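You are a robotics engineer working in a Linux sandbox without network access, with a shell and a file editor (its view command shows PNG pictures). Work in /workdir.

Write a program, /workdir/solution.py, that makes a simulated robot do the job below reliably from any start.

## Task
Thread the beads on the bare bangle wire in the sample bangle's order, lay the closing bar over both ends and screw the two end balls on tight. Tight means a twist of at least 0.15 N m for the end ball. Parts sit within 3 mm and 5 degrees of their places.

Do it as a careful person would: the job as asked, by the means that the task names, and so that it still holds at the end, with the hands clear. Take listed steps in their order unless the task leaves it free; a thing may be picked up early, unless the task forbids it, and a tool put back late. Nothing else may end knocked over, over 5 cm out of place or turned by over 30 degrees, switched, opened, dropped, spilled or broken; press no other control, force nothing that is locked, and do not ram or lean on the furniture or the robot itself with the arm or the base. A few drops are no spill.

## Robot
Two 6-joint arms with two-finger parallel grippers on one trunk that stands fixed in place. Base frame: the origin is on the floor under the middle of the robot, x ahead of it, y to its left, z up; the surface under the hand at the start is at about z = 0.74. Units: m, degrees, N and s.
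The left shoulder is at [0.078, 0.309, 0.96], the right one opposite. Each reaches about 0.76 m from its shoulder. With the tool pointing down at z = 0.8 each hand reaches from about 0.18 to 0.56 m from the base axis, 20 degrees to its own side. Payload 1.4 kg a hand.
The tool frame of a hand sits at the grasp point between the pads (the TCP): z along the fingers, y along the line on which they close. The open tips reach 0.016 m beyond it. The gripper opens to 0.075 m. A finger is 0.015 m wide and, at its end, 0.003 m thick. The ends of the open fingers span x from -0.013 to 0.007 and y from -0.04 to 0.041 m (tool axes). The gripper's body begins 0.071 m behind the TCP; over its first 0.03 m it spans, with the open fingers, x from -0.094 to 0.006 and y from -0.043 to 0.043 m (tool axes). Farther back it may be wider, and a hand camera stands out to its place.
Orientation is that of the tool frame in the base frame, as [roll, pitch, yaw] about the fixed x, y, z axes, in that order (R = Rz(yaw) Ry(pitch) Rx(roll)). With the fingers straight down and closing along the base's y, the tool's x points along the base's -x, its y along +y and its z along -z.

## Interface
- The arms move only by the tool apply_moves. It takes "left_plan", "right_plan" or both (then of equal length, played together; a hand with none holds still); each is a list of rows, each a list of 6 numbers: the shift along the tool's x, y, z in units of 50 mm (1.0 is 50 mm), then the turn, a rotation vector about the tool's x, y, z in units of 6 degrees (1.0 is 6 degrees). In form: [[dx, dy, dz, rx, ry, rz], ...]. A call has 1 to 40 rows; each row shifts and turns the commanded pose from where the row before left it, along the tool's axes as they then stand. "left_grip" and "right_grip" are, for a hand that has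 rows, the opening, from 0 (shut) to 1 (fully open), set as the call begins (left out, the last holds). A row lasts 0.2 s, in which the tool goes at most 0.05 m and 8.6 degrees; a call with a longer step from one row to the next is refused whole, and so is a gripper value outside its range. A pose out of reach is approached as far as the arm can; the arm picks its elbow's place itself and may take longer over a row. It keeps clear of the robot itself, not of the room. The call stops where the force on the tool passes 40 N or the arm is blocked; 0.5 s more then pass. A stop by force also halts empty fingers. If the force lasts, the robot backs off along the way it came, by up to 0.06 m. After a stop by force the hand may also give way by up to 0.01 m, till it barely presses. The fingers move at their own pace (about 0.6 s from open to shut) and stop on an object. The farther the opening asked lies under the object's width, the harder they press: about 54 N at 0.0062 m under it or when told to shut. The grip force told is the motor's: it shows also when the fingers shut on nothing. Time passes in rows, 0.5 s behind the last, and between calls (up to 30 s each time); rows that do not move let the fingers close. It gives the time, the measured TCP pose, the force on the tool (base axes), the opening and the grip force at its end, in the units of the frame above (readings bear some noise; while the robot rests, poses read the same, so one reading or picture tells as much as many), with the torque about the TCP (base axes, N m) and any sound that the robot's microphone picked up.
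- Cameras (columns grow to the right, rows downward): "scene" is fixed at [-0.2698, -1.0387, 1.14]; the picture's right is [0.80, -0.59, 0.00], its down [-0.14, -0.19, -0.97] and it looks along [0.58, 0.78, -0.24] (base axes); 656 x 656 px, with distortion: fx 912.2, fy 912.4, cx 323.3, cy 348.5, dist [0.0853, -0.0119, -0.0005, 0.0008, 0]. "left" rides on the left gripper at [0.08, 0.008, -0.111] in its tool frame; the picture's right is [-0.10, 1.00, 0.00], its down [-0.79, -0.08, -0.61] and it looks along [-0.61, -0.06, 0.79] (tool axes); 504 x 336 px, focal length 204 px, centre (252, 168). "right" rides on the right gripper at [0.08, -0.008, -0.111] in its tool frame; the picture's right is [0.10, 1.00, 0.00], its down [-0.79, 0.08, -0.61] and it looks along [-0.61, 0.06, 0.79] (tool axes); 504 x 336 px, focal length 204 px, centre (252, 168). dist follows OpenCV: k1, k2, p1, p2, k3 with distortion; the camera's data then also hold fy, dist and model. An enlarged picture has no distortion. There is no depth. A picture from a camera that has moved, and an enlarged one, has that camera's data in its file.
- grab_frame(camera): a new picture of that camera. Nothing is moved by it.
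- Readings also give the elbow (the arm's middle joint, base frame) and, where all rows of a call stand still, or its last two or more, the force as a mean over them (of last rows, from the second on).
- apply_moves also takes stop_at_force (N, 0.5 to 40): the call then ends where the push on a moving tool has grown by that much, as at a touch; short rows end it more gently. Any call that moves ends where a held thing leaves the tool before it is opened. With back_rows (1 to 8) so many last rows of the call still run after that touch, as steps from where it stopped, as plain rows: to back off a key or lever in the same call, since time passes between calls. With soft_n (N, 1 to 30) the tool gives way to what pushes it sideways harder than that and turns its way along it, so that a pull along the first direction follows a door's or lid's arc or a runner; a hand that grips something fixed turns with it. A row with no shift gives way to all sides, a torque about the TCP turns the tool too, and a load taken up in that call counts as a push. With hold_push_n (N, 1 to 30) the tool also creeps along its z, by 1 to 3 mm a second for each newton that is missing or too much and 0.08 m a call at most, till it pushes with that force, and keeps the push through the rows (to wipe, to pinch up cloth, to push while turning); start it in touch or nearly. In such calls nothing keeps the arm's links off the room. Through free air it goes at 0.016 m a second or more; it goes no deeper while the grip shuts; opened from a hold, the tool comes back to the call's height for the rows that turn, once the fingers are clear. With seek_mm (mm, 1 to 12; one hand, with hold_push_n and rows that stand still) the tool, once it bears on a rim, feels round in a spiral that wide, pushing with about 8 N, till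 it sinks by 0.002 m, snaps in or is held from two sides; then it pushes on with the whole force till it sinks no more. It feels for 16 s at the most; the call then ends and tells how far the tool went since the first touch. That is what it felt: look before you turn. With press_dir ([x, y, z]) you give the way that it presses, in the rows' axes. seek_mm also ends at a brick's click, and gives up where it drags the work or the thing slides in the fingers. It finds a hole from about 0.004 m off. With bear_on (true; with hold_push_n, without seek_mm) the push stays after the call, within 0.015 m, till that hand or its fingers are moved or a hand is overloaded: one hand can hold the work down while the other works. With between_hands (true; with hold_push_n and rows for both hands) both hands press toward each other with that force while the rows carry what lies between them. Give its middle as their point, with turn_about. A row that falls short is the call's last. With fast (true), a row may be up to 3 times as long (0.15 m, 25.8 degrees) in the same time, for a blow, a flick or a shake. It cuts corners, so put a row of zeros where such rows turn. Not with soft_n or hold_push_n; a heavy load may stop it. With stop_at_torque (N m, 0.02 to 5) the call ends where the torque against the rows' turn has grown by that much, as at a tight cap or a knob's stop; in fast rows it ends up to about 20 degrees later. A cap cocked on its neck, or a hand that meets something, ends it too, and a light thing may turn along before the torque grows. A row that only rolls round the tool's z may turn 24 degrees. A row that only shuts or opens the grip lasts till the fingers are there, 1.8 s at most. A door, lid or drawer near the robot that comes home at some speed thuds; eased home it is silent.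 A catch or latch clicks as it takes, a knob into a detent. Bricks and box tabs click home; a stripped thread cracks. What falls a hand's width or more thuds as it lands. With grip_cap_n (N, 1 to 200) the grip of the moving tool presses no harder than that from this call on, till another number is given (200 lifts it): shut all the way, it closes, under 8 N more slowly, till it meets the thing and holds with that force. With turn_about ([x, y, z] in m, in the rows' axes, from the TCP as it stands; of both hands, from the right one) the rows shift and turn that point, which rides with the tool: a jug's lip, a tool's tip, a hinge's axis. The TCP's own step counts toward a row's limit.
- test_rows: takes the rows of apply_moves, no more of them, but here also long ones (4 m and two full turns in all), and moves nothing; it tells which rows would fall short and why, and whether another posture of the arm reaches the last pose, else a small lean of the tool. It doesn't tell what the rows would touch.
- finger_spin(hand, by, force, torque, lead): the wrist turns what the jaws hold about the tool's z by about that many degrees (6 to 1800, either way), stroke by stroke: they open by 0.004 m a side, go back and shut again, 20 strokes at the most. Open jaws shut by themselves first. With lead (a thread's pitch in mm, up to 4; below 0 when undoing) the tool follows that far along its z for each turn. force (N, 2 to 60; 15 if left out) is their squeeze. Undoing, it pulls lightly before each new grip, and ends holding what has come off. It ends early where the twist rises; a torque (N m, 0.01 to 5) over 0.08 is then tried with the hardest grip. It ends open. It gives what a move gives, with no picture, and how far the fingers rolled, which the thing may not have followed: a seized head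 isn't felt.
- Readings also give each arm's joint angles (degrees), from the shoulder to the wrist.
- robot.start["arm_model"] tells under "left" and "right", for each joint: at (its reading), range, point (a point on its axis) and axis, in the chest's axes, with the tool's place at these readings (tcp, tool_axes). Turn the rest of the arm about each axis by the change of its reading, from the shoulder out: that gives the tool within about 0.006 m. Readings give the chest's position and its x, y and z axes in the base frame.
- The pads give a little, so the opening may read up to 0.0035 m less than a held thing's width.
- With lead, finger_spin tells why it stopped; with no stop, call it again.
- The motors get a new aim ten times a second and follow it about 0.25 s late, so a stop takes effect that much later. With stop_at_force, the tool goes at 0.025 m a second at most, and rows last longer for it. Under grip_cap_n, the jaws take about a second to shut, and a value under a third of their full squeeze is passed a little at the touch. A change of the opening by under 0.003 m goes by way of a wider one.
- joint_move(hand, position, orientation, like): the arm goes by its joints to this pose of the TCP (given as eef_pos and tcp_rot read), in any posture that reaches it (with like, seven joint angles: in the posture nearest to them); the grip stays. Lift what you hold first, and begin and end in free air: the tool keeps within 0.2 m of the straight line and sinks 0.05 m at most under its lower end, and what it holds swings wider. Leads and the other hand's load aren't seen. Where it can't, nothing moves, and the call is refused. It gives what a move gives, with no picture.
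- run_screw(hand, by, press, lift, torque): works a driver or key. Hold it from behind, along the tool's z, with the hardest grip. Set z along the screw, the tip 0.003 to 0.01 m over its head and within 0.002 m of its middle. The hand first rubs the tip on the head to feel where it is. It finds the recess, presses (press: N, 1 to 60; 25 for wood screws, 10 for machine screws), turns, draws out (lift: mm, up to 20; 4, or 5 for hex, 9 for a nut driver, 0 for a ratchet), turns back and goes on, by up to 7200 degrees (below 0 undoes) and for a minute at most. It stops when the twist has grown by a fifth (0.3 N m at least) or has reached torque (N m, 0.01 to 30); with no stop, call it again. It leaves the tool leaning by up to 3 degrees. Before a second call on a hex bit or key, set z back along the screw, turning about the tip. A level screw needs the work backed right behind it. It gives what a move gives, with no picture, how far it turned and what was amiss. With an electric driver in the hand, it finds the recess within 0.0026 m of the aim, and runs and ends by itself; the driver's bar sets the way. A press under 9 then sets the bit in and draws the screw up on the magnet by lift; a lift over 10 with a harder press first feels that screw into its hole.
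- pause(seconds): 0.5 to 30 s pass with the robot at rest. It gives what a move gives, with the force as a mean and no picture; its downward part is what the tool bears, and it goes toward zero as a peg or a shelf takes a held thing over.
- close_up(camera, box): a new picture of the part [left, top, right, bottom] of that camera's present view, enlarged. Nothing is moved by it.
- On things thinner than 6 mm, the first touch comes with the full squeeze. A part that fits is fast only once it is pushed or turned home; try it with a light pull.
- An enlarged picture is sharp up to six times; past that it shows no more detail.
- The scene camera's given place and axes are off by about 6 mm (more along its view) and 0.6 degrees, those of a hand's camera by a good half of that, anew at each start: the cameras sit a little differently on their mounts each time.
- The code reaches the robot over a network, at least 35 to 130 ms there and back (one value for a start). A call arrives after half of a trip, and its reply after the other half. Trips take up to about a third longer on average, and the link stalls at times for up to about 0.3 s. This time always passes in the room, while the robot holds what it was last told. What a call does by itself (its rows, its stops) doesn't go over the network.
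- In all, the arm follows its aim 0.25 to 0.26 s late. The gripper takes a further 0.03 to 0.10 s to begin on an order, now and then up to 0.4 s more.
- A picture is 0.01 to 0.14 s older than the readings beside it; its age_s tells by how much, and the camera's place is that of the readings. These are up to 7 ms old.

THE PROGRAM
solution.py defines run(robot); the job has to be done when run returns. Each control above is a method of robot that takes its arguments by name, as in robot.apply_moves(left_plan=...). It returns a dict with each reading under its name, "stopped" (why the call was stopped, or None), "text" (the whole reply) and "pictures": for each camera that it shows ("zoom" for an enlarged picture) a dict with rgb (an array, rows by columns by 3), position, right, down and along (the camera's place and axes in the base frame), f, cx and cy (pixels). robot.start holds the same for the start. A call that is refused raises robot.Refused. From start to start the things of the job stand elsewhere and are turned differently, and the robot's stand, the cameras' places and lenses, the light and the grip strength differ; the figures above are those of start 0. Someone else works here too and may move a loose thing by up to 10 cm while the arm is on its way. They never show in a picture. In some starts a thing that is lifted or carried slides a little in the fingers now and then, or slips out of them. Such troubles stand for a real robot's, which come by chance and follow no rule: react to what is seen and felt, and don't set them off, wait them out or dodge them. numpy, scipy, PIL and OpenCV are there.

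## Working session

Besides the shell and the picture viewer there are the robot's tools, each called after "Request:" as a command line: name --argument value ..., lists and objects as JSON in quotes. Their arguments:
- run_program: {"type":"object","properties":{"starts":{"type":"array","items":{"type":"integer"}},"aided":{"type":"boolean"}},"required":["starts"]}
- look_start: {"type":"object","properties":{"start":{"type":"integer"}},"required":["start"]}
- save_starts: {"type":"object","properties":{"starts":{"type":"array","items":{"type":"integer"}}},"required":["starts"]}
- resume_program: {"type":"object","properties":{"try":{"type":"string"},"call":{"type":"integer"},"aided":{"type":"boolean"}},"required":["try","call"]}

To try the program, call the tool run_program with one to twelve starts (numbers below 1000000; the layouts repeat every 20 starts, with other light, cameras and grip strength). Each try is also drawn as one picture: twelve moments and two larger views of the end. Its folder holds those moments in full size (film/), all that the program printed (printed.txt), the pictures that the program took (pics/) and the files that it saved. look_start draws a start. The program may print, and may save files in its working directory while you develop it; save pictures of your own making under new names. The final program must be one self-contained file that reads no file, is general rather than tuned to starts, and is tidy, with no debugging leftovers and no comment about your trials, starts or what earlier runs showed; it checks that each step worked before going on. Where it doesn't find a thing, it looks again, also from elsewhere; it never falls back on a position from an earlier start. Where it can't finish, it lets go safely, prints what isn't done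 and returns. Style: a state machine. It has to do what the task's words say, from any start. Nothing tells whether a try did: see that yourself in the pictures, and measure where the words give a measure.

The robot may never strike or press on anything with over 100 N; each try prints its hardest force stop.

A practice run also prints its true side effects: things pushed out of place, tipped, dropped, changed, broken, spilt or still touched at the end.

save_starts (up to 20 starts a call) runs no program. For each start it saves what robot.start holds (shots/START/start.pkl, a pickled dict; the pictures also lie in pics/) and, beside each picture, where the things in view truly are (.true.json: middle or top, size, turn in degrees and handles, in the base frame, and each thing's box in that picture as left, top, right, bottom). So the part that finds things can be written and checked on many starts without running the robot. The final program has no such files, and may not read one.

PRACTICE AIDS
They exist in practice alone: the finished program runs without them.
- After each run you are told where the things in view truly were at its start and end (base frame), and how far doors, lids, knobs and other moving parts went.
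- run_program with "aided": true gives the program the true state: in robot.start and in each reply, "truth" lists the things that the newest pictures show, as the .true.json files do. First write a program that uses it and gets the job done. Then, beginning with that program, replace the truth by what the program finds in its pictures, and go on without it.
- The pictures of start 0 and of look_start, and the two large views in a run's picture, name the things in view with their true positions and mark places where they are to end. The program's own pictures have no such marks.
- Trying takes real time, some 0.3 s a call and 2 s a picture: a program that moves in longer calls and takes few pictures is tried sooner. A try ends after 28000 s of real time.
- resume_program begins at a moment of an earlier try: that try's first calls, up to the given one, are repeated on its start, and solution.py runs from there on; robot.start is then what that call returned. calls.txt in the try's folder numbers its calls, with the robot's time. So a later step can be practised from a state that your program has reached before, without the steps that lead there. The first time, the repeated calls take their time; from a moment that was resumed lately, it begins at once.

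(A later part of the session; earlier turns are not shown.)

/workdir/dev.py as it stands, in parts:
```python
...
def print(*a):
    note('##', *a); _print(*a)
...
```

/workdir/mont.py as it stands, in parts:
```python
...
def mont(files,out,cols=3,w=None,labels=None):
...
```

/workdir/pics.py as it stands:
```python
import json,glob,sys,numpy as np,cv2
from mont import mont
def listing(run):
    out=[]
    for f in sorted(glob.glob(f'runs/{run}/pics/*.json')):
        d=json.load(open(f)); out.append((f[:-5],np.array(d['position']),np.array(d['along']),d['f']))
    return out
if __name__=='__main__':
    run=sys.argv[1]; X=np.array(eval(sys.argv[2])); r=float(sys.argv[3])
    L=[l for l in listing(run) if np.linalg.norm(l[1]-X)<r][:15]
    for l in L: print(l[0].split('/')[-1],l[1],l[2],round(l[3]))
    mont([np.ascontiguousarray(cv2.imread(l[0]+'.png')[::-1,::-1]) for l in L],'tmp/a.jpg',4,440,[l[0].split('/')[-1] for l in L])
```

```bash
cd /workdir && cat src/60_survey.py src/65_plan.py
```

```text
# ---------------------------------------------------------------- ways through the air

# Heading, pitch and place of the left hand for the look over the table; the right hand mirrors them.
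SURVEY = [(0, -5, (0.30, 0.30, 1.00)), (0, 8, (0.46, 0.30, 0.98)), (0, 25, (0.53, 0.30, 0.98)),
          (-30, 22, (0.46, 0.08, 1.00)), (-25, 52, (0.42, 0.14, 1.00)), (-25, 35, (0.36, 0.14, 1.00)),
          (-45, 0, (0.31, 0.08, 1.00))]


def park_pose(arm):
    return pose(tool_rotation(arm.sign * 25, 10), [0.27, arm.sign * 0.42, 1.0])


def survey_views(arms, swing):
    """Pictures of the whole table. With a swing (degrees) about the arms' feet they are taken from elsewhere."""
    views = []
    for arm in arms:
        arm.move(park_pose(arm), opening=FULL_OPENING)
    for arm in arms:
        swung = upright(arm.sign * swing, arm.foot) @ upright(0, -arm.foot)
        for yaw, pitch, (x, y, z) in SURVEY:
            arm.move(swung @ pose(tool_rotation(arm.sign * yaw, pitch), [x, arm.sign * y, z]), rest=1)
            views += [arm.look(box) for box in ([0, 0, 270, 180], [234, 0, 504, 180])]
        arm.table_tone = measure_table_tone([v for v in views if v.chain is arm])
        arm.move(park_pose(arm))
    return views


def view_poses(arms, table, part, elevations):
    """Arms, with poses above all things, whose cameras see a part clear of the fingers."""
    for arm in sorted(arms, key=lambda a: norm(a.foot - part.position)):
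        for swing, elevation in itertools.product((0, -30, 30, -60, 60), elevations):
            yaw = arm.bearing(part.position) + swing
            rotation = tool_rotation(yaw, 72 - elevation)
            eye, sight = rotation @ arm.mount[:3, 3], tool_rotation(yaw, 90 - elevation)[:, 2]
            goal = pose(rotation, part.position - eye + sight * (CLEAR_Z + eye[2] - part.position[2]) / sight[2])
            if table.in_sight(goal[:3, 3] + eye, part) and arm.reaches(goal):
                yield arm, goal


def front_poses(arms, bangle, pitch):
    """Arms, with poses, whose cameras see a whole bangle from before it: the less the pitch, the more from above."""
    for back, arm, swing in itertools.product((0, 0.06, 0.14), arms, (0, -15, 15, -30, 30)):
        rotation = tool_rotation(bangle.yaw + swing, pitch)
        goal = pose_with(rotation, [0.024, 0, 0.071], bangle.middle - back * level(bangle.yaw + swing))
        if arm.reaches(goal):
            yield arm, goal


def way_to(arm, goal, table, load=None):
    """Poses that lead a hand to a goal, in one arch over whatever lies between."""
    first, last = arm.joints, arm.solve(goal, arm.zero)[0]
    spheres = np.concatenate([*hand_spheres(arm.opening), np.zeros((0, 4)) if load is None else load])
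    coarse = np.array([arm.true(q) for q in np.linspace(first, last, 6)])
    lengths = [max(norm(b[:3, 3] - a[:3, 3]) / 0.027, norm(turn_vector(a[:3, :3].T @ b[:3, :3])) / 0.11)
               for a, b in zip(coarse, coarse[1:])]
    postures = np.linspace(first, last, 2 + int(sum(lengths)))
    poses = [arm.true(q) for q in postures]
    heights = np.array([p[2, 3] + table.rise(p, np.r_[spheres, arm.wrist_spheres(q)]) for p, q in zip(poses, postures)])
    heights = np.minimum(np.maximum.accumulate(heights), np.maximum.accumulate(heights[::-1])[::-1])
    return [arm.nearest(shifted(p, (z - p[2, 3]) * UP), q) for p, z, q in zip(poses, heights, postures)]
# ---------------------------------------------------------------- choosing grasps

PICK_PITCHES = (-35, -20, 0, 20, 25, 30, 35, 40, 45, 50, 53)
RELEASE_PITCHES = np.arange(-35, 51)
FIRST_STROKE = 45


class Grasp:
    """How a hand holds a part, or is to: frame is the part's, in the tool's axes, with its x ahead of the hand."""

    def __init__(self, arm, part, rotation, point):
        self.arm, self.part, self.rotation, self.point = arm, part, rotation, point
        self.opening = self.frame = None
        self.saw(pose(rotation.T @ part.frame[:3, :3], point))

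    def saw(self, frame):
        """Take over where the part was seen in the tool's axes, as far as the flat pads allow it."""
        axis = frame[:3, 2]
        if self.part.kind != 'ball' and axis[0] + axis[2] > 0:
            axis = -axis
        across = frame[:3, 1] * np.sign(frame[1, 1]) if self.part.kind == 'bar' else np.array([1e-3, 1, 0])
        ahead = unit(np.cross(np.clip(across, -0.025, [0.025, 1, 0.025]), axis))
        between_pads = np.clip(frame[:3, 3], [-1, -0.001, -1], [1, 0.001, 1])
        self.frame = pose(np.transpose([ahead, np.cross(axis, ahead), axis]), between_pads)

    @property
    def held_at(self):
        return self.arm.here @ self.frame

    def tool_over(self, height):
        """The tool pose so high over the one that takes the part where it lies."""
        return pose_with(self.rotation, self.point, self.part.position + height * UP)

    def tool_for(self, yaw, position):
        """The tool pose that holds the part upright at a position."""
        return upright(yaw, position) @ np.linalg.inv(self.frame)

    def release(self):
        """How many more grasps the part needs if it is set down as well as can be, and the pitch for that."""
        ups = -level(RELEASE_PITCHES)[:, :2] @ self.frame[[2, 0], 2]
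        ups = ups if self.part.kind == 'ball' else np.abs(ups)
        if ups.max() > 0.96 or self.part.kind == 'bar':
            return 1, RELEASE_PITCHES[ups.argmax()]
        if np.abs(ups).min() < 0.14:
            return 2, RELEASE_PITCHES[np.abs(ups).argmin()]
        return 3, RELEASE_PITCHES[np.abs(ups).argmax()]

    def delivery(self, bangle, attempt=0):
        """A heading from which the hand can put the part on the wire, another for each attempt; or None.

        Round parts come best from before the other end: the span of the ends then gives the truest distance.
        The bar must be held so that the camera sees its top.
        """
        x, y, z = self.frame[:3, 2]
        if not (15 <= np.degrees(np.arctan2(-x, -z)) <= (47 if self.part.kind == 'bar' else 58) and abs(y) < 0.25):
            return None
        over = bangle.tip(bangle.end) + 0.035 * UP
        angles = np.array([90, -90]) if self.part.kind == 'bar' else bangle.end * np.array([20, 10, 30, 0, 40, -10, 50])
        strokes = (0, FIRST_STROKE) if self.part.kind == 'ball' else (0,)
        for yaw in bangle.yaw + np.roll(angles, -attempt):
            if all(self.arm.reaches(self.tool_for(yaw - stroke, over)) for stroke in strokes):
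                return yaw
        return None


def grip_point(pitch, depth):
    """Where a part's middle sits on the pads (tool axes) when their lowest corner is so far below it."""
    sine, cosine = abs(np.sin(np.radians(pitch))), np.cos(np.radians(pitch))
    inward = min(depth / (sine + cosine), 0.0048)
    across = min((depth - inward * cosine) / max(sine, 1e-3), 0.005) if pitch else 0.0065
    return np.array([0.007 - across if pitch > 0 else across - 0.006, 0, 0.016 - inward])


def grasp_options(arms, part):
    """Ways to take a part: what speaks against each, how many more grasps it leaves to do, and the grasp.

    The bar sets the hand's heading, so there the hand may lean sideways to reach farther.
    """
    step, leans = (180, (0, 4, 8)) if part.kind == 'bar' else (10, (0,))
    yaws = heading(part.frame[:3, 0]) + np.arange(0, 360, step)
    for arm, yaw, pitch, lean in itertools.product(arms, yaws, PICK_PITCHES, np.radians(leans)):
        swing, far = wrap(yaw - arm.bearing(part.position)), norm((part.position - arm.foot)[:2])
        if abs(swing) < 125 and far < 0.53 + 0.26 * (np.sin(np.radians(pitch)) * np.cos(np.radians(swing)) + lean):
            rotation = turn(-np.sign(swing) * lean * level(yaw)) @ tool_rotation(yaw, pitch)
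            grasp = Grasp(arm, part, rotation, grip_point(pitch, part.depth - 0.0005 - 0.01 * lean))
            tried = sum(np.exp(-norm(turn_vector(r.T @ rotation)) / 0.3) for r in part.tried)
            cost = abs(swing) / 40 + abs(pitch - 38) / 15 + 20 * (max(far - 0.5, 0) + lean) + 4 * tried
            more = grasp.release()[0]
            yield from ((cost + 10 * n, n, grasp) for n in ((0, 1) if more == 1 else (more,)))


def plan_grasp(arms, table, part, most=3):
    """The best grasp of a part after which it needs at most so many more, or None."""
    best, least, deliverable = None, np.inf, {}
    for cost, more, grasp in sorted(grasp_options(arms, part), key=lambda option: option[0]):
        if more > most or cost >= least:
            continue
        arm, goal = grasp.arm, grasp.tool_over(0.0)
        key = (arm, *np.round(grasp.frame[:3, 2], 2))
        if not more and key not in deliverable:
            deliverable[key] = grasp.delivery(table.bangle) is not None
        if not (more or deliverable[key]):
            continue
        cost += 3 * (not table.in_sight(place(goal, arm.mount[:3, 3]), part))
        for opening, narrow in ((0.032, 0), (0.024, 1)):
            room = table.room(goal, opening, part)
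            total = cost + narrow + (max(0.007 - room, 0) / 0.002) ** 2
            if room > -0.004 and total < least and table.admits(arm, goal, spare=0.005):
                best, least, grasp.opening = grasp, total, opening
    return best


def plan_drag(arms, table, part):
    """An arm, its pose with the lower open finger hooked over a part, and a shift that brings the part nearer."""
    for arm in sorted(arms, key=lambda a: norm(a.foot - part.position)):
        for pitch, swing, roll in itertools.product((60, 68, 76), (0, -10, 10, -25, 25, -40, 40), (90, -90)):
            yaw = arm.bearing(part.position) + swing
            finger = np.array([0, -np.sign(roll) * (FULL_OPENING / 2 + 0.003), 0.008])
            hook, shift = part.position + part.depth * UP + 0.005 * level(yaw), -0.04 * level(yaw)
            goal = pose_with(tool_rotation(yaw, pitch, roll), finger, hook)
            if (all(table.room(shifted(goal, t * shift), FULL_OPENING, part) > -0.004 for t in (0, 0.5, 1))
                    and all(table.admits(arm, shifted(goal, by), spare=0.005) for by in (0.01 * UP, shift))):
                return arm, goal, shift
    raise Trouble(f'the {part} is out of reach')


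class Swing:
    """The widest clockwise swing of a hand round a ball on the wire.

    The hand's errors change along the swing, so the ball's place is kept for each heading.
    """
    PITCH = 35
    POINT = np.array([0.002, 0, 0.0105])

    def __init__(self, arms, ball):
        self.curve = np.array([ball])
        swings = [(arm, [yaw for yaw in arm.bearing(ball) + np.arange(72, -73, -8)
                         if arm.reaches(self.tool_at(yaw, 0.005), spare=0.015)]) for arm in arms]
        self.arm, yaws = max(swings, key=lambda swing: len(swing[1]) - norm(swing[0].foot - ball))
        if len(yaws) < 5:
            raise Trouble('no hand can swing round the end ball')
        self.first, self.last = yaws[0], yaws[-1]

    def ball_at(self, yaw):
        return np.polyval(self.curve, yaw)

    def saw(self, yaw, ball):
        self.curve[-1] += ball - self.ball_at(yaw)

    def tool_at(self, yaw, above=0.0, point=POINT):
        return pose_with(tool_rotation(yaw, self.PITCH), point, self.ball_at(yaw) + above * UP)


def plan_set_down(arms, table, grasp, regrasp):
    """A tool pose that lays the held part on the table; for a regrasp, so that the next grasp is a better one."""
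    more, pitch = grasp.release()
    fallback = None
    for spot in table.free_spots(0.06 if grasp.part.kind == 'bar' else 0.035)[:12]:
        for swing in sorted(range(-120, 121, 15), key=abs):
            rotation = tool_rotation(grasp.arm.bearing(spot) + swing, pitch)
            laid = Part(grasp.part.kind, pose(rotation @ grasp.frame[:3, :3], spot))
            laid.frame[2, 3] += laid.depth
            goal = pose_with(rotation, grasp.frame[:3, 3], laid.position)
            if (table.room(goal, 0.032, laid) > 0
                    and all(table.admits(grasp.arm, shifted(goal, z * UP)) for z in (0, 0.02))):
                if not regrasp or plan_grasp(arms, table, laid, more - 1):
                    return goal
                fallback = goal if fallback is None else fallback
    if fallback is None:
        raise Trouble(f'there is no place to set the {grasp.part} down')
    return fallback
```

```bash
cd /workdir && cat src/45_layout.py; sed -i "s#sorted(glob.glob(f'runs/{run}/pics/\*.json'))#sorted(glob.glob(f'runs/{run}/pics/*.json'),key=lambda f:int(f.split('/')[-1].split('_')[0]))#" pics.py; python3 - <<'E'
from pics import *
L=listing('040_start703')
for l in L[28:175]:
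    if round(l[3])!=382: print(l[0].split('/')[-1],np.round(l[1],3),np.round(l[2],2),round(l[3]))
E
sed -n 48,62p runs/040_start703/calls.txt
```

```text
# ---------------------------------------------------------------- the things on the table

STAND_RADIUS = 0.05
STAND_TOP_Z = TABLE_Z + 0.012
BOARD_SIZE = np.array([0.22, 0.17])
SAMPLE_TOP_Z = TABLE_Z + 0.15
CHARM_DROP = 0.08
# The beads on one side of a bangle, from the charm up: how far aside, how far below the wire's ends, and their lean.
BEAD_PLACES = [(0.02, 0.0775, 57), (0.029, 0.068, 36), (0.035, 0.056, 14), (0.036, 0.043, 0), (0.036, 0.0305, 0),
               (0.036, 0.0185, 0)]
BEAD_COUNT = BAR_INDEX = 2 * len(BEAD_PLACES)


@dataclass(eq=False)
class Block:
    """An upright box with round corners, which the hands keep clear of."""
    middle: np.ndarray
    top: float
    size: tuple = (0.0, 0.0)
    yaw: float = 0.0
    radius: float = 0.0

    def beside(self, points):
        axes = level(np.array([self.yaw, self.yaw + 90]))
        out = np.abs((points - self.middle) @ axes.T) - np.divide(self.size, 2)
        return norm(np.maximum(out, 0)) + np.minimum(out.max(-1), 0) - self.radius

    def gap(self, points):
        out = np.stack([self.beside(points), points[..., 2] - self.top], -1)
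        return norm(np.maximum(out, 0)) + np.minimum(out.max(-1), 0)


class TopView:
    """The table from above, put together from the hands' pictures."""

    def __init__(self, views, opening):
        self.views = views
        self.tones = [tones(v.rgb) - np.float32(v.table_tone) for v in views]
        self.open = [1 - v.covered([place(v.tool, finger_corners(opening, s)) for s in (-1, 1)], 8) for v in views]

    def patches(self, test, z, share=0.6, smooth=3, nearness=0, cell=0.002):
        """The patches on a level whose tones pass a test in most pictures, the largest first.

        The greater the nearness, the more the near pictures count.
        """
        grid = np.stack(np.meshgrid(np.arange(0.16, 0.92, cell), np.arange(-0.8, 0.8, cell), z), -1)[:, :, 0]
        passed, shown = np.zeros((2,) + grid.shape[:2])
        for view, image, free in zip(self.views, self.tones, self.open):
            pixels = view.project(grid)
            weight = sample(free, pixels) * view.shows(grid) / norm(grid - view.eye) ** nearness
            passed += weight * sample(test(image).astype(np.float32), pixels)
            shown += weight
        mask = (passed > share * shown + 1e-3).astype(np.uint8)
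        for operation in (cv2.MORPH_CLOSE, cv2.MORPH_OPEN):
            mask = cv2.morphologyEx(mask, operation, cv2.getStructuringElement(cv2.MORPH_ELLIPSE, (smooth, smooth)))
        outlines = cv2.findContours(mask, cv2.RETR_EXTERNAL, cv2.CHAIN_APPROX_SIMPLE)[0]
        blocks = []
        for outline in sorted(outlines, key=cv2.contourArea, reverse=True):
            middle, size, yaw = cv2.minAreaRect(grid[outline[:, 0, 1], outline[:, 0, 0], :2].astype(np.float32))
            blocks.append(Block(np.r_[middle, z], z, (max(size), min(size)), wrap(yaw + 90 * (size[1] > size[0]), 180)))
        return blocks

    def stand(self):
        """The round foot of the stand that holds the bare wire."""
        for patch in self.patches(is_stand, STAND_TOP_Z, smooth=13):
            if np.abs(np.array(patch.size) - 2 * STAND_RADIUS).max() < 0.014 and abs(patch.middle[1]) < 0.35:
                return Block(patch.middle, STAND_TOP_Z, radius=STAND_RADIUS)
        raise Trouble('the stand is not in sight')

    def boards(self):
        """The grey beading boards."""
        patches = self.patches(lambda t: (t[..., 0] < -0.15) & (norm(t[..., 1:] - [-0.05, 0.42]) < 0.2),
                               TABLE_Z + BOARD_HEIGHT, 0.5, 11)
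        return [Block(p.middle, p.top, BOARD_SIZE, p.yaw) for p in patches
                if np.abs(p.size - BOARD_SIZE + 0.018).max() < 0.02]

    def cups(self):
        """Coloured dishes, which show round at the height of their rim, and taller cups."""
        cups = []
        for hue in np.float32(circle(12)):
            for patch in self.patches(lambda t: t[..., 1:] @ hue > np.maximum(0.9 * norm(t[..., 1:]), 0.7),
                                      TABLE_Z + 0.04, 0.75, 7, cell=0.004):
                long, wide = patch.size
                if 0.055 < wide and long < 0.2 and 0.35 < abs(patch.middle[1]) < 0.72:
                    top = TABLE_Z + (0.04 if long - wide < 0.016 else 0.11)
                    cups.append(Block(patch.middle, top, (long - wide, 0), patch.yaw, wide / 2 + 0.002))
        return cups

    def bar(self):
        """The frame of the closing bar, which shows dark or golden from above; or None."""
        fits = []
        for patch in self.patches(is_brass, BAR_REST_Z - 0.005, 0.4, 5, nearness=4):
            shown = [v for v in self.views if v.shows(patch.middle, 40) and norm(v.eye - patch.middle) < 0.55]
            if 0.05 < patch.size[0] < 0.135 and patch.size[1] < 0.06:
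                fits += [find_bar(view, patch.middle, patch.yaw, 0.0005)
                         for view in sorted(shown, key=lambda v: norm(v.eye - patch.middle))[:2]]
        note('bars', [round(f.support, 2) for f in fits])
        best = max(fits, key=lambda f: f.support, default=None)
        return best.frame if best and best.support > 0.45 else None

    def sample(self):
        """Roughly, the frame of the sample bangle: a red charm, beads and a gold bar before a dark board."""
        def spots(pairs):
            return np.array([[0, side * y, -drop] for side in (1, -1) for y, drop, *_ in pairs])
        signs = [(spots([(0, CHARM_DROP)]), lambda t: t[..., 1] > 0.7),
                 (spots([(0.01, 0.0095), (0.025, 0.0095), (0.036, 0)]), lambda t: t[..., 2] < -0.6),
                 (spots([(0.005, 0.052), (0.018, 0.047), (0.021, 0.037), (0.021, 0.027)]), is_charcoal),
                 (spots(BEAD_PLACES), lambda t: ~is_charcoal(t))]
        masks = [[cv2.GaussianBlur(test(image) * np.float32(free), (0, 0), 1.8) for _, test in signs]
                 for image, free in zip(self.tones, self.open)]

        def best(places):
            frames = np.array([upright(yaw, p) for p in places for yaw in range(-70, 71, 5)])
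            points = [np.einsum('fij,nj->fni', frames[:, :3, :3], p) + frames[:, None, :3, 3] for p, _ in signs]
            scores = sum(np.prod([(sample(m, view.project(p)) * view.shows(p)).mean(1) + 0.05
                                  for m, p in zip(its_masks, points)], 0) for view, its_masks in zip(self.views, masks))
            return frames[scores.argmax()]

        charms = [p.middle + CHARM_DROP * UP for p in self.patches(signs[0][1], SAMPLE_TOP_Z - CHARM_DROP, 0.3, 1)
                  if p.size[0] < 0.03]
        if not charms:
            raise Trouble('the sample bangle is not in sight')
        rough, steps = best(charms)[:3, 3], np.arange(-0.006, 0.0061, 0.002)
        return best([rough + [x, y, 0] for x in steps for y in steps])


def is_charcoal(tone):
    return (tone[..., 0] < -0.65) & (norm(tone[..., 1:] - [0, 0.25]) < 0.5)


def is_brass(tone):
    return tone[..., 0] + np.minimum(tone[..., 2], 0) < -1.05


def find_bar(view, middle, yaw, pixel_size):
    """Fit the closing bar, which lies about at a place and with a heading: flat, or leaning on something."""
    coarse = Edges(view, middle, 0.082, 0.0005)
    frame, _ = max((coarse.search(BAR, upright(yaw + angle, middle), 0.025) for angle in range(-15, 16, 3)),
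                   key=lambda found: found[1])
    edges = Edges(view, frame[:3, 3], 0.07, pixel_size)
    guesses = [upright(heading(frame[:3, 0]) + angle, meet_level(view.eye, frame[:3, 3] - view.eye, z))
               for angle in range(-4, 5, 2) for z in np.arange(TABLE_Z, BAR_REST_Z + 0.006, 0.005)]
    rolls = [pose(turn([angle, 0, 0]), np.zeros(3)) for angle in (-0.4, 0, 0.4)]
    flat = edges.find(BAR, guesses, 0.012, keep=2, spin=5)
    leaning = edges.find(BAR, [guess @ roll for guess in guesses for roll in rolls], 0.012, keep=4, tilt=10, spin=5)
    shows_top = leaning.axis @ unit(view.eye - leaning.position) > 0.4
    return leaning if shows_top and leaning.support > max(flat.support + 0.15, 0.6) else flat
055_zoom [0.363 0.057 0.998] [ 0.9  -0.04 -0.44] 630
113_zoom [0.362 0.06  0.996] [ 0.9  -0.05 -0.44] 620
170_zoom [0.361 0.056 0.995] [ 0.9  -0.04 -0.44] 630
225_zoom [0.357 0.055 1.   ] [ 0.9  -0.05 -0.44] 645
280_zoom [0.362 0.063 0.997] [ 0.9  -0.04 -0.44] 625
282_zoom [0.496 0.109 0.967] [ 0.91 -0.39 -0.14] 865
285_zoom [ 0.215 -0.168  1.063] [ 0.55  0.4  -0.73] 1227
288_zoom [ 0.214 -0.167  1.061] [ 0.54  0.41 -0.73] 1227
291_zoom [0.256 0.012 0.817] [ 0.49 -0.83 -0.28] 1227
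293_zoom [0.258 0.012 0.803] [ 0.5  -0.82 -0.27] 1227
300_zoom [0.258 0.013 0.79 ] [ 0.49 -0.83 -0.27] 1227
305_zoom [0.257 0.014 0.824] [ 0.49 -0.82 -0.27] 1227
308_zoom [0.394 0.01  0.937] [ 0.76  0.6  -0.26] 514
310_zoom [0.393 0.005 0.926] [ 0.76  0.6  -0.26] 611
319_zoom [0.363 0.06  0.995] [ 0.9  -0.03 -0.44] 625
322_zoom [ 0.379 -0.24   1.043] [ 0.81  0.14 -0.57] 1227
325_zoom [ 0.429 -0.254  0.833] [ 0.96  0.24 -0.16] 1227
327_zoom [ 0.427 -0.252  0.811] [ 0.96  0.24 -0.16] 1227
330_zoom [ 0.429 -0.253  0.799] [ 0.96  0.24 -0.16] 1227
335_zoom [ 0.43  -0.253  0.833] [ 0.96  0.24 -0.15] 1227
338_zoom [0.363 0.071 0.94 ] [ 0.93 -0.32 -0.15] 552
340_zoom [0.362 0.072 0.931] [ 0.94 -0.31 -0.15] 599
352_zoom [0.355 0.027 0.996] [ 0.91  0.25 -0.32] 519
356_zoom [0.346 0.201 1.048] [ 0.68 -0.3  -0.67] 1227
359_zoom [0.416 0.244 0.79 ] [ 0.68 -0.73 -0.03] 1227
362_zoom [0.416 0.242 0.77 ] [ 0.69 -0.72 -0.04] 1227
364_zoom [0.417 0.243 0.758] [ 0.69 -0.73 -0.03] 1227
370_zoom [0.416 0.243 0.792] [ 0.69 -0.73 -0.03] 1227
375_zoom [0.365 0.047 0.886] [0.94 0.32 0.05] 552
377_zoom [0.366 0.043 0.874] [0.95 0.32 0.06] 605
385_zoom [0.363 0.056 0.996] [ 0.9  -0.01 -0.43] 630
389_zoom [ 0.268 -0.188  1.042] [ 0.73  0.35 -0.58] 1227
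48 72.0 s close_up
49 74.5 s apply_moves
50 75.8 s apply_moves
51 81.1 s apply_moves
52 82.5 s apply_moves
53 83.3 s apply_moves
54 84.5 s apply_moves
55 84.6 s close_up
56 84.7 s close_up
57 86.8 s apply_moves
58 86.9 s close_up
59 87.0 s close_up
60 88.5 s apply_moves
61 88.6 s close_up
62 88.7 s close_up
```

```bash
cd /workdir && cat dev.py; echo ------; cat exp.py; echo -----; cat quick.py; echo ----; cat lg.py; echo ----; cat build.py; cat runs/040_start703/pics/055_zoom.json
```

```text
import pickle, time, warnings
warnings.filterwarnings('ignore', 'Gimbal')
np.set_printoptions(precision=2, suppress=True, linewidth=200, floatmode='fixed', sign=' ')
LOG = []
TEXT = open('trace.txt', 'w')
def note(*a):
    _print(f'[{len(LOG) - 1}]', *[round(float(x), 3) if isinstance(x, (float, np.floating)) else x for x in a], file=TEXT, flush=True)
_print = print
def print(*a):
    note('##', *a); _print(*a)
def keep(tag, v, **kw):
    v.entry = dict(tag=tag, rgb=cv2.imencode('.jpg', v.rgb, [cv2.IMWRITE_JPEG_QUALITY, 98, cv2.IMWRITE_JPEG_SAMPLING_FACTOR, cv2.IMWRITE_JPEG_SAMPLING_FACTOR_444])[1], focal=v.focal, centre=v.centre, frame=v.frame, tool=getattr(v, 'tool', None),
                   tone=v.table_tone if hasattr(v, 'chain') else None, fits=[], **kw)
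    LOG.append(v.entry)
    return v
def scene(robot, tag, X, size=0.035):
    p = robot.start['pictures']['scene']; v = View(p['rgb'], p['f'], [p['cx'], p['cy']], camera_pose(p))
    h = size * v.focal / norm(X - v.eye); u = np.clip(v.project(X), h, 656 - h)
    z = robot.close_up(camera='scene', box=[float(a) for a in np.r_[u - h, u + h]])['pictures']['zoom']
    return keep('S ' + tag, View(z['rgb'], z['f'], [z['cx'], z['cy']], camera_pose(z)))
import sys
def _caller():
    f = sys._getframe(2)
    while f.f_code.co_name in ('look_at', '<listcomp>', '<genexpr>', '<lambda>'): f = f.f_back
    return f.f_code.co_name
_look = Arm.look
def _look2(self, box):
    return keep(self.side[0] + ' ' + _caller(), _look(self, box), joints=self.joints, width=self.width, side=self.side)
Arm.look = _look2
_fit = Edges.fit
def _fit2(self, shape, frame, **kw):
    f = _fit(self, shape, frame, **kw)
    name = ([k for k in ('BEAD', 'BALL', 'BAR', 'WIRE_END', 'BALL_MOUTH') if globals()[k] is shape] + ['JOINED'])[0]
    if hasattr(self.view, 'entry') and name != 'BALL_MOUTH':
        e = self.view.entry
        e['fits'].append((name, e['frame'] @ np.linalg.inv(self.view.frame) @ f.frame, f.support))
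        if f.support >= max(s for n, _, s in e['fits'] if n == name):
            e.setdefault('dots', {})[name] = (f.support, self.view.project(place(f.frame, shape.points[shape.seen_from(local(f.frame, self.view.eye))])).astype(np.float32))
    return f
Edges.fit = _fit2
MOVES = []
_move = Arm.move
def _move2(self, *goals, **kw):
    q0 = self.joints; b = self.bias.copy()
    r = _move(self, *goals, **kw)
    MOVES.append((self.side, len(goals), kw.get('free', True), q0, self.solve(goals[-1], self.joints)[0], self.joints, b, (self.here - goals[-1])[:3, 3]))
    extra = [l for l in self.reading['text'].split('\n') if l and not l.startswith(('clock', 'left_', 'right_', 'chest', 'left joints', 'right joints', 'stops so far'))]
    if extra: note('!!', _caller(), ' | '.join(extra)[:200])
    return r
Arm.move = _move2
import functools, base64, traceback
CALLS = [0]
class Counted:
    def __init__(self, robot): self._r = robot; self.start = robot.start; self.Refused = robot.Refused
    def __getattr__(self, k):
        f = getattr(self._r, k)
        def g(**kw):
            CALLS[0] += 1
            return f(**kw)
        return g
def plain(x, seen):
    if isinstance(x, Arm): return ('@arm', x.side)
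    if type(x).__name__ in ('Part', 'Block', 'Bangle', 'Table', 'Grasp', 'Swing'):
        if id(x) in seen: return ('@ref', id(x))
        seen.add(id(x)); return ('@obj', type(x).__name__, id(x), {k: plain(v, seen) for k, v in vars(x).items()})
    if isinstance(x, list): return [plain(v, seen) for v in x]
    return x
def unplain(x, job, seen):
    if isinstance(x, list): return [unplain(v, job, seen) for v in x]
    if isinstance(x, tuple) and len(x) and isinstance(x[0], str) and x[0].startswith('@'):
        if x[0] == '@arm': return [a for a in job.arms if a.side == x[1]][0]
        if x[0] == '@ref': return seen[x[1]]
        o = seen[x[2]] = object.__new__(globals()[x[1]])
        for k, v in x[3].items(): vars(o)[k] = unplain(v, job, seen)
        return o
    return x
SNAPS = []
ARM_KEYS = ('errors', 'table_tone', 'aim', 'bias', 'doubt', 'opening', 'given_mount', 'zero', 'points', 'axes', 'tool', 'foot')
def snap(job, name):
    seen = set()
    pic = {k: (v if k != 'rgb' else v.shape) for k, v in job.arms[0].picture.items()}, {k: (v if k != 'rgb' else v.shape) for k, v in job.arms[1].picture.items()}
    SNAPS.append((CALLS[0], name, pickle.dumps(dict(state=name, pic=pic, job={k: plain(v, seen) for k, v in vars(job).items() if k not in ('robot', 'arms', 'setbacks') and not callable(v)}, arms=[{k: getattr(a, k) for k in ARM_KEYS} for a in job.arms]))))
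T0 = time.time()
def traced(f):
    @functools.wraps(f)
    def g(self):
        if sys._getframe(1).f_code.co_name == 'run':
            note('>>', f.__name__, f'call {CALLS[0]} snap {len(SNAPS)} t={self.arm.reading["clock"]:.0f} real={time.time() - T0:.0f}', self.bangle.count if self.bangle else '')
            snap(self, f.__name__)
            if STOP(self, f.__name__): return None
        return f(self)
    return g
STOP = lambda job, name: False
RESUME = None
def run(robot):
    for k, f in list(vars(Job).items()):
        if callable(f) and f.__code__.co_argcount == 1 and not f.__code__.co_flags & 12: setattr(Job, k, traced(f))
    robot = Counted(robot)
    try:
        if RESUME:
            d = pickle.loads(base64.b64decode(RESUME)); seen = {}
            robot.start = dict(robot.start, pictures={s: dict(p, rgb=np.zeros(p['rgb'], np.uint8)) for s, p in zip(('left', 'right'), d['pic'])})
            if 'left_eef_pos' not in robot.start: robot.start = dict(robot.pause(seconds=0.5), arm_model=robot.start['arm_model'], pictures=robot.start['pictures'])
            job = Job(robot)
            for a, v in zip(job.arms, d['arms']): vars(a).update(v)
            for k, v in d['job'].items(): setattr(job, k, unplain(v, job, seen))
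            job.run(getattr(job, globals().get('STATE') or d['state']))
        else:
            job = Job(robot); job.run(job.survey)
    except Exception:
        print('\n'.join(l[:160] for l in traceback.format_exc().split('\n') if '^^' not in l)[-900:])
    finally:
        pickle.dump(MOVES, open('moves.pkl', 'wb'))
        pickle.dump(LOG, open('log.pkl', 'wb'))
        pickle.dump(SNAPS, open('snaps.pkl', 'wb'))

HANDS = np.array([[0.2829, 0.4316, 1.0017, 0.3206, -0.2312, 1.0036], [0.2829, 0.4341, 1.0008, 0.2953, -0.1559, 1.0034], [0.2806, 0.1823, 1.0034, 0.2712, -0.4457, 1.0021], [0.3076, 0.2408, 1.0039, 0.2865, -0.4233, 1.0025], [0.2194, 0.5041, 1.0032, 0.2653, -0.0615, 1.0036], [0.2902, 0.4146, 1.0023, 0.3196, -0.2734, 1.0054], [0.2741, 0.4441, 1.0015, 0.2989, -0.155, 1.0053], [0.2792, 0.4407, 1.0045, 0.2907, -0.1678, 1.0031], [0.2642, 0.0732, 1.0038, 0.2852, -0.1736, 1.0036], [0.2795, 0.437, 1.0024, 0.2407, -0.4864, 1.0034], [0.2498, 0.4748, 1.0281, 0.2609, -0.0829, 1.0257], [0.2999, 0.2563, 1.0251, 0.2634, -0.0705, 1.0037], [0.3077, 0.1284, 1.0039, 0.2639, -0.4654, 1.0052], [0.259, 0.4629, 1.0012, 0.3018, -0.1425, 1.0036], [0.3186, 0.2332, 1.0038, 0.2832, -0.431, 1.0028], [0.262, 0.0826, 1.0038, 0.2704, -0.1964, 1.0344], [0.326, 0.2243, 1.0036, 0.269, -0.0633, 1.0028], [0.2696, 0.4523, 1.0028, 0.2533, -0.4723, 1.0305], [0.2765, 0.4382, 1.0004, 0.322, -0.2283, 1.0037], [0.3085, 0.1328, 1.0038, 0.3016, -0.1421, 1.0032]])
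def layout(job): return -1 if RESUME else int(norm(HANDS - np.r_[job.robot.start['left_eef_pos'], job.robot.start['right_eef_pos']]).argmin())
------
def _stop(job, name):
    return job.troubles > 9
STOP = _stop
def true_offset(job):
    t = job.arm.reading.get('truth')
    if not t: return None
    t = t['things'] if isinstance(t, dict) and 'things' in t else t
    if isinstance(t, dict): t = [x for v in t.values() for x in (v['things'] if isinstance(v, dict) else v)]
    w = [x for x in t if 'bare bangle' in x['name']]
    if not w: return 'nowire'
    tip = np.r_[w[0]['centre'][:2], WIRE_TOP_Z] + job.bangle.end * 0.036 * level(90 + wrap(w[0]['yaw'] - 90, 180))
    b = min((x for x in t if 'bead' in x['name'] or 'ball' in x['name'] or 'closing' in x['name']), key=lambda x: norm(x['centre'] - tip))
    return local(upright(job.yaw, tip + job.part.height / 2 * UP), b['centre']) * 1e3, b.get('tilt')
_note = note
def note(*a):
    _note(*a)
    if a and isinstance(a[0], str) and a[0] == '  sunk':
        f = sys._getframe(1)
        while not isinstance(f.f_locals.get('self'), Job): f = f.f_back
        try:
            t = true_offset(f.f_locals['self'])
            if t: _note('  true', *t)
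        except Exception as e: _note('  true?', repr(e))
_settle = Arm.settle
def _settle2(self, *a, **k):
    _settle(self, *a, **k)
    f = sys._getframe(1)
    if f.f_code.co_name in ('thread', 'start_ball'):
        note('  above'); note('  sunk', f.f_locals['self'].off_wire() * 1e3)
Arm.settle = _settle2
-----
def run_down(self):
    self.stroke(180, 8, TURNING_GRIP_N, SEAT_TWIST_NM)
    self.arm.nudge(0.03 * UP, step=0.01)
    return self.check
Job.run_down = run_down
----
import pickle,sys,time,glob
from core import *
from mont import mont
np.set_printoptions(precision=2,suppress=True,linewidth=200,floatmode='fixed',sign=' ')
def load(run):
    L=pickle.load(open(f'runs/{run}/log.pkl','rb')); out=[]
    for l in L:
        rgb=l['rgb'] if l['rgb'].ndim==3 else cv2.imdecode(l['rgb'],1)
        v=View(rgb,l['focal'],l['centre'],l['frame']); v.table_tone=l['tone']; v.tool=l['tool']; v.l=l; v.tag=l['tag']; out.append(v)
    return out
def bgr(v): return np.ascontiguousarray(v.rgb[:,:,::-1])
def overlay(E,fits,size=420,gain=1.3):
    im=np.clip(bgr(E.patch)*gain,0,255).astype(np.uint8); k=size/len(im); im=cv2.resize(im,(size,size),interpolation=cv2.INTER_CUBIC)
    for sh,fr in fits:
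        for p in E.outline(sh,fr)[1]: cv2.circle(im,tuple(np.round(((p+.5)*k-.5)*16).astype(int).tolist()),8,(0,255,0),-1,cv2.LINE_AA,4)
    return im
import json
def truth(s): return json.load(open(f'shots/{s%20}/pics/000_scene.true.json'))['things']
def handviews(run):
    s=int(run.split('start')[1]); st=pickle.load(open(f'shots/{s%20}/start.pkl','rb')); ch={k:Chain(st,k) for k in('left','right')}; out=[]
    for v in load(run):
        h=HandView(dict(rgb=v.rgb,f=v.focal,cx=v.centre[0]+.5,cy=v.centre[1]+.5),ch[v.l['side']],v.l['joints']); h.l=v.l; h.tag=v.tag; h.chain.table_tone=v.l['tone']; out.append(h)
    return out
def snapshot(run,k):
    import core
    d=pickle.loads(pickle.load(open(f'runs/{run}/snaps.pkl','rb'))[k][2]); s=int(run.split('start')[1].split('_')[0])%20
    class R: start=pickle.load(open(f'shots/{s}/start.pkl','rb')); Refused=KeyError
    job=Job(R); seen={}
    for a,v in zip(job.arms,d['arms']): vars(a).update(v)
    def un(x):
        if isinstance(x,list): return [un(v) for v in x]
        if isinstance(x,tuple) and len(x) and isinstance(x[0],str) and x[0].startswith('@'):
            if x[0]=='@arm': return [a for a in job.arms if a.side==x[1]][0]
            if x[0]=='@ref': return seen[x[1]]
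            o=seen[x[2]]=object.__new__(getattr(core,x[1]))
            for k,v in x[3].items(): vars(o)[k]=un(v)
            return o
        return x
    for k,v in d['job'].items(): setattr(job,k,un(v))
    return job
----
import glob,sys
parts=[open(f).read().strip('\n') for f in sorted(glob.glob('/workdir/src/*.py'))]
open('/workdir/core.py','w').write('\n\n\n'.join(parts)+'\nnote=print\n')
open('/workdir/solution.py','w').write('\n\n\n'.join(parts+[open(f).read().strip('\n') for f in sys.argv[1:]])+'\n')
{"position": [0.363, 0.0573, 0.9978], "right": [0.0709, 0.9962, 0.0511], "down": [0.4335, -0.077, 0.8979], "along": [0.8983, -0.0415, -0.4374], "f": 630.4, "cx": 237.7, "cy": 480.7, "age_s": 0.035}
```

```bash
cd /workdir && cat src/20_view.py; python3 - <<'E'
from pics import *
L=listing('040_start703')
S=[l for l in L if 3<int(l[0].split('/')[-1].split('_')[0])<54]
mont([np.ascontiguousarray(cv2.imread(l[0]+'.png')[::-1,::-1]) for l in S],'tmp/a.jpg',6,300,[l[0].split('/')[-1] for l in S])
E
```

```text
# ---------------------------------------------------------------- pictures

OPPONENT_COLOURS = np.float32([[1 / 3, 1 / 3, 1 / 3], [0.8, -0.8, 0], [-0.4, -0.4, 0.8]])
TONE_AXES = OPPONENT_COLOURS * np.float32([[1], [2.5], [2.5]])
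TONE_FLOOR = 12


def camera_pose(picture):
    axes = np.transpose([picture['right'], picture['down'], picture['along']])
    return pose(Rotation.from_matrix(axes).as_matrix(), picture['position'])


class View:
    """A picture with its pinhole camera."""

    def __init__(self, rgb, focal, centre, frame):
        self.rgb, self.focal, self.centre, self.frame = rgb, focal, np.asarray(centre, float), frame

    @property
    def eye(self):
        return self.frame[:3, 3]

    @property
    def matrix(self):
        return np.array([[self.focal, 0, self.centre[0]], [0, self.focal, self.centre[1]], [0, 0, 1]])

    def project(self, points):
        p = local(self.frame, points)
        return self.centre + self.focal * p[..., :2] / np.maximum(p[..., 2:], 1e-4)

    def ray(self, pixels):
        xy = (np.asarray(pixels, float) - self.centre) / self.focal
        return unit(np.concatenate([xy, np.ones_like(xy[..., :1])], -1)) @ self.frame[:3, :3].T

    def on_level(self, pixels, z):
        return meet_level(self.eye, self.ray(pixels), z)

    def pixels(self, step=1):
        rows, columns = self.rgb.shape[:2]
        return np.stack(np.meshgrid(np.arange(0.0, columns, step), np.arange(0.0, rows, step)), -1)

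    def shows(self, points, margin=0.0):
        pixels = self.project(points)
        return np.all((pixels >= margin) & (pixels <= np.array(self.rgb.shape[1::-1]) - 1 - margin), -1)

    def covered(self, bodies, margin):
        """The mask of convex bodies, each given by its corners, with a margin in pixels."""
        mask = np.zeros(self.rgb.shape[:2], np.uint8)
        for corners in bodies:
            hull = cv2.convexHull(np.clip(self.project(corners), -2e4, 2e4).astype(np.int32))
            cv2.polylines(cv2.fillConvexPoly(mask, hull, 1), [hull], True, 1, 2 * margin)
        return mask

    def facing(self, point, pixel_size, half):
        """The part round a point, as an upright camera aimed at it would see it: balls are circles there."""
        along = unit(point - self.eye)
        right = unit(np.cross(along, UP + [1e-3, 0, 0]))
        frame = pose(np.transpose([right, np.cross(along, right), along]), self.eye)
        out = View(None, norm(point - self.eye) / pixel_size, [half, half], frame)
        shrink = self.focal / out.focal
        source = cv2.GaussianBlur(self.rgb, (0, 0), 0.45 * shrink) if shrink > 1.3 else self.rgb
        warp = self.matrix @ self.frame[:3, :3].T @ frame[:3, :3] @ np.linalg.inv(out.matrix)
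        out.rgb = cv2.warpPerspective(source, warp, (2 * half + 1,) * 2, borderMode=cv2.BORDER_REPLICATE,
                                      flags=cv2.INTER_CUBIC | cv2.WARP_INVERSE_MAP)
        return out


class HandView(View):
    """A picture of a hand's camera, which keeps the joint angles it was taken at."""

    def __init__(self, picture, chain, joints):
        super().__init__(picture['rgb'], picture['f'], [picture['cx'] - 0.5, picture['cy'] - 0.5], None)
        self.chain, self.joints = chain, joints
        self.put(chain.true(joints))

    def put(self, tool):
        self.tool, self.frame = tool, tool @ self.chain.mount

    @property
    def table_tone(self):
        return self.chain.table_tone


def meet_level(eye, rays, z):
    return eye + rays * (z - eye[..., 2:]) / np.minimum(rays[..., 2:], -1e-3)


def sample(image, pixels):
    """The image's values at these places."""
    pixels = np.asarray(pixels, np.float32)
    shape = pixels.shape[:-1] + image.shape[2:]
    if not pixels.size:
        return np.zeros(shape, image.dtype)
    flat = pixels.reshape(-1, pixels.shape[-2], 2)
    values = cv2.remap(image, flat[..., 0], flat[..., 1], cv2.INTER_LINEAR, borderMode=cv2.BORDER_REPLICATE)
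    return values.reshape(shape)


def tones(rgb, blur=0.7):
    """Lightness, redness and blueness on a log scale, where exposure and colour cast are mere offsets."""
    return cv2.transform(np.log(cv2.GaussianBlur(rgb.astype(np.float32), (0, 0), blur) + TONE_FLOOR), TONE_AXES)


def rgb_of(tone):
    return np.exp(np.linalg.solve(TONE_AXES, tone)) - TONE_FLOOR
```

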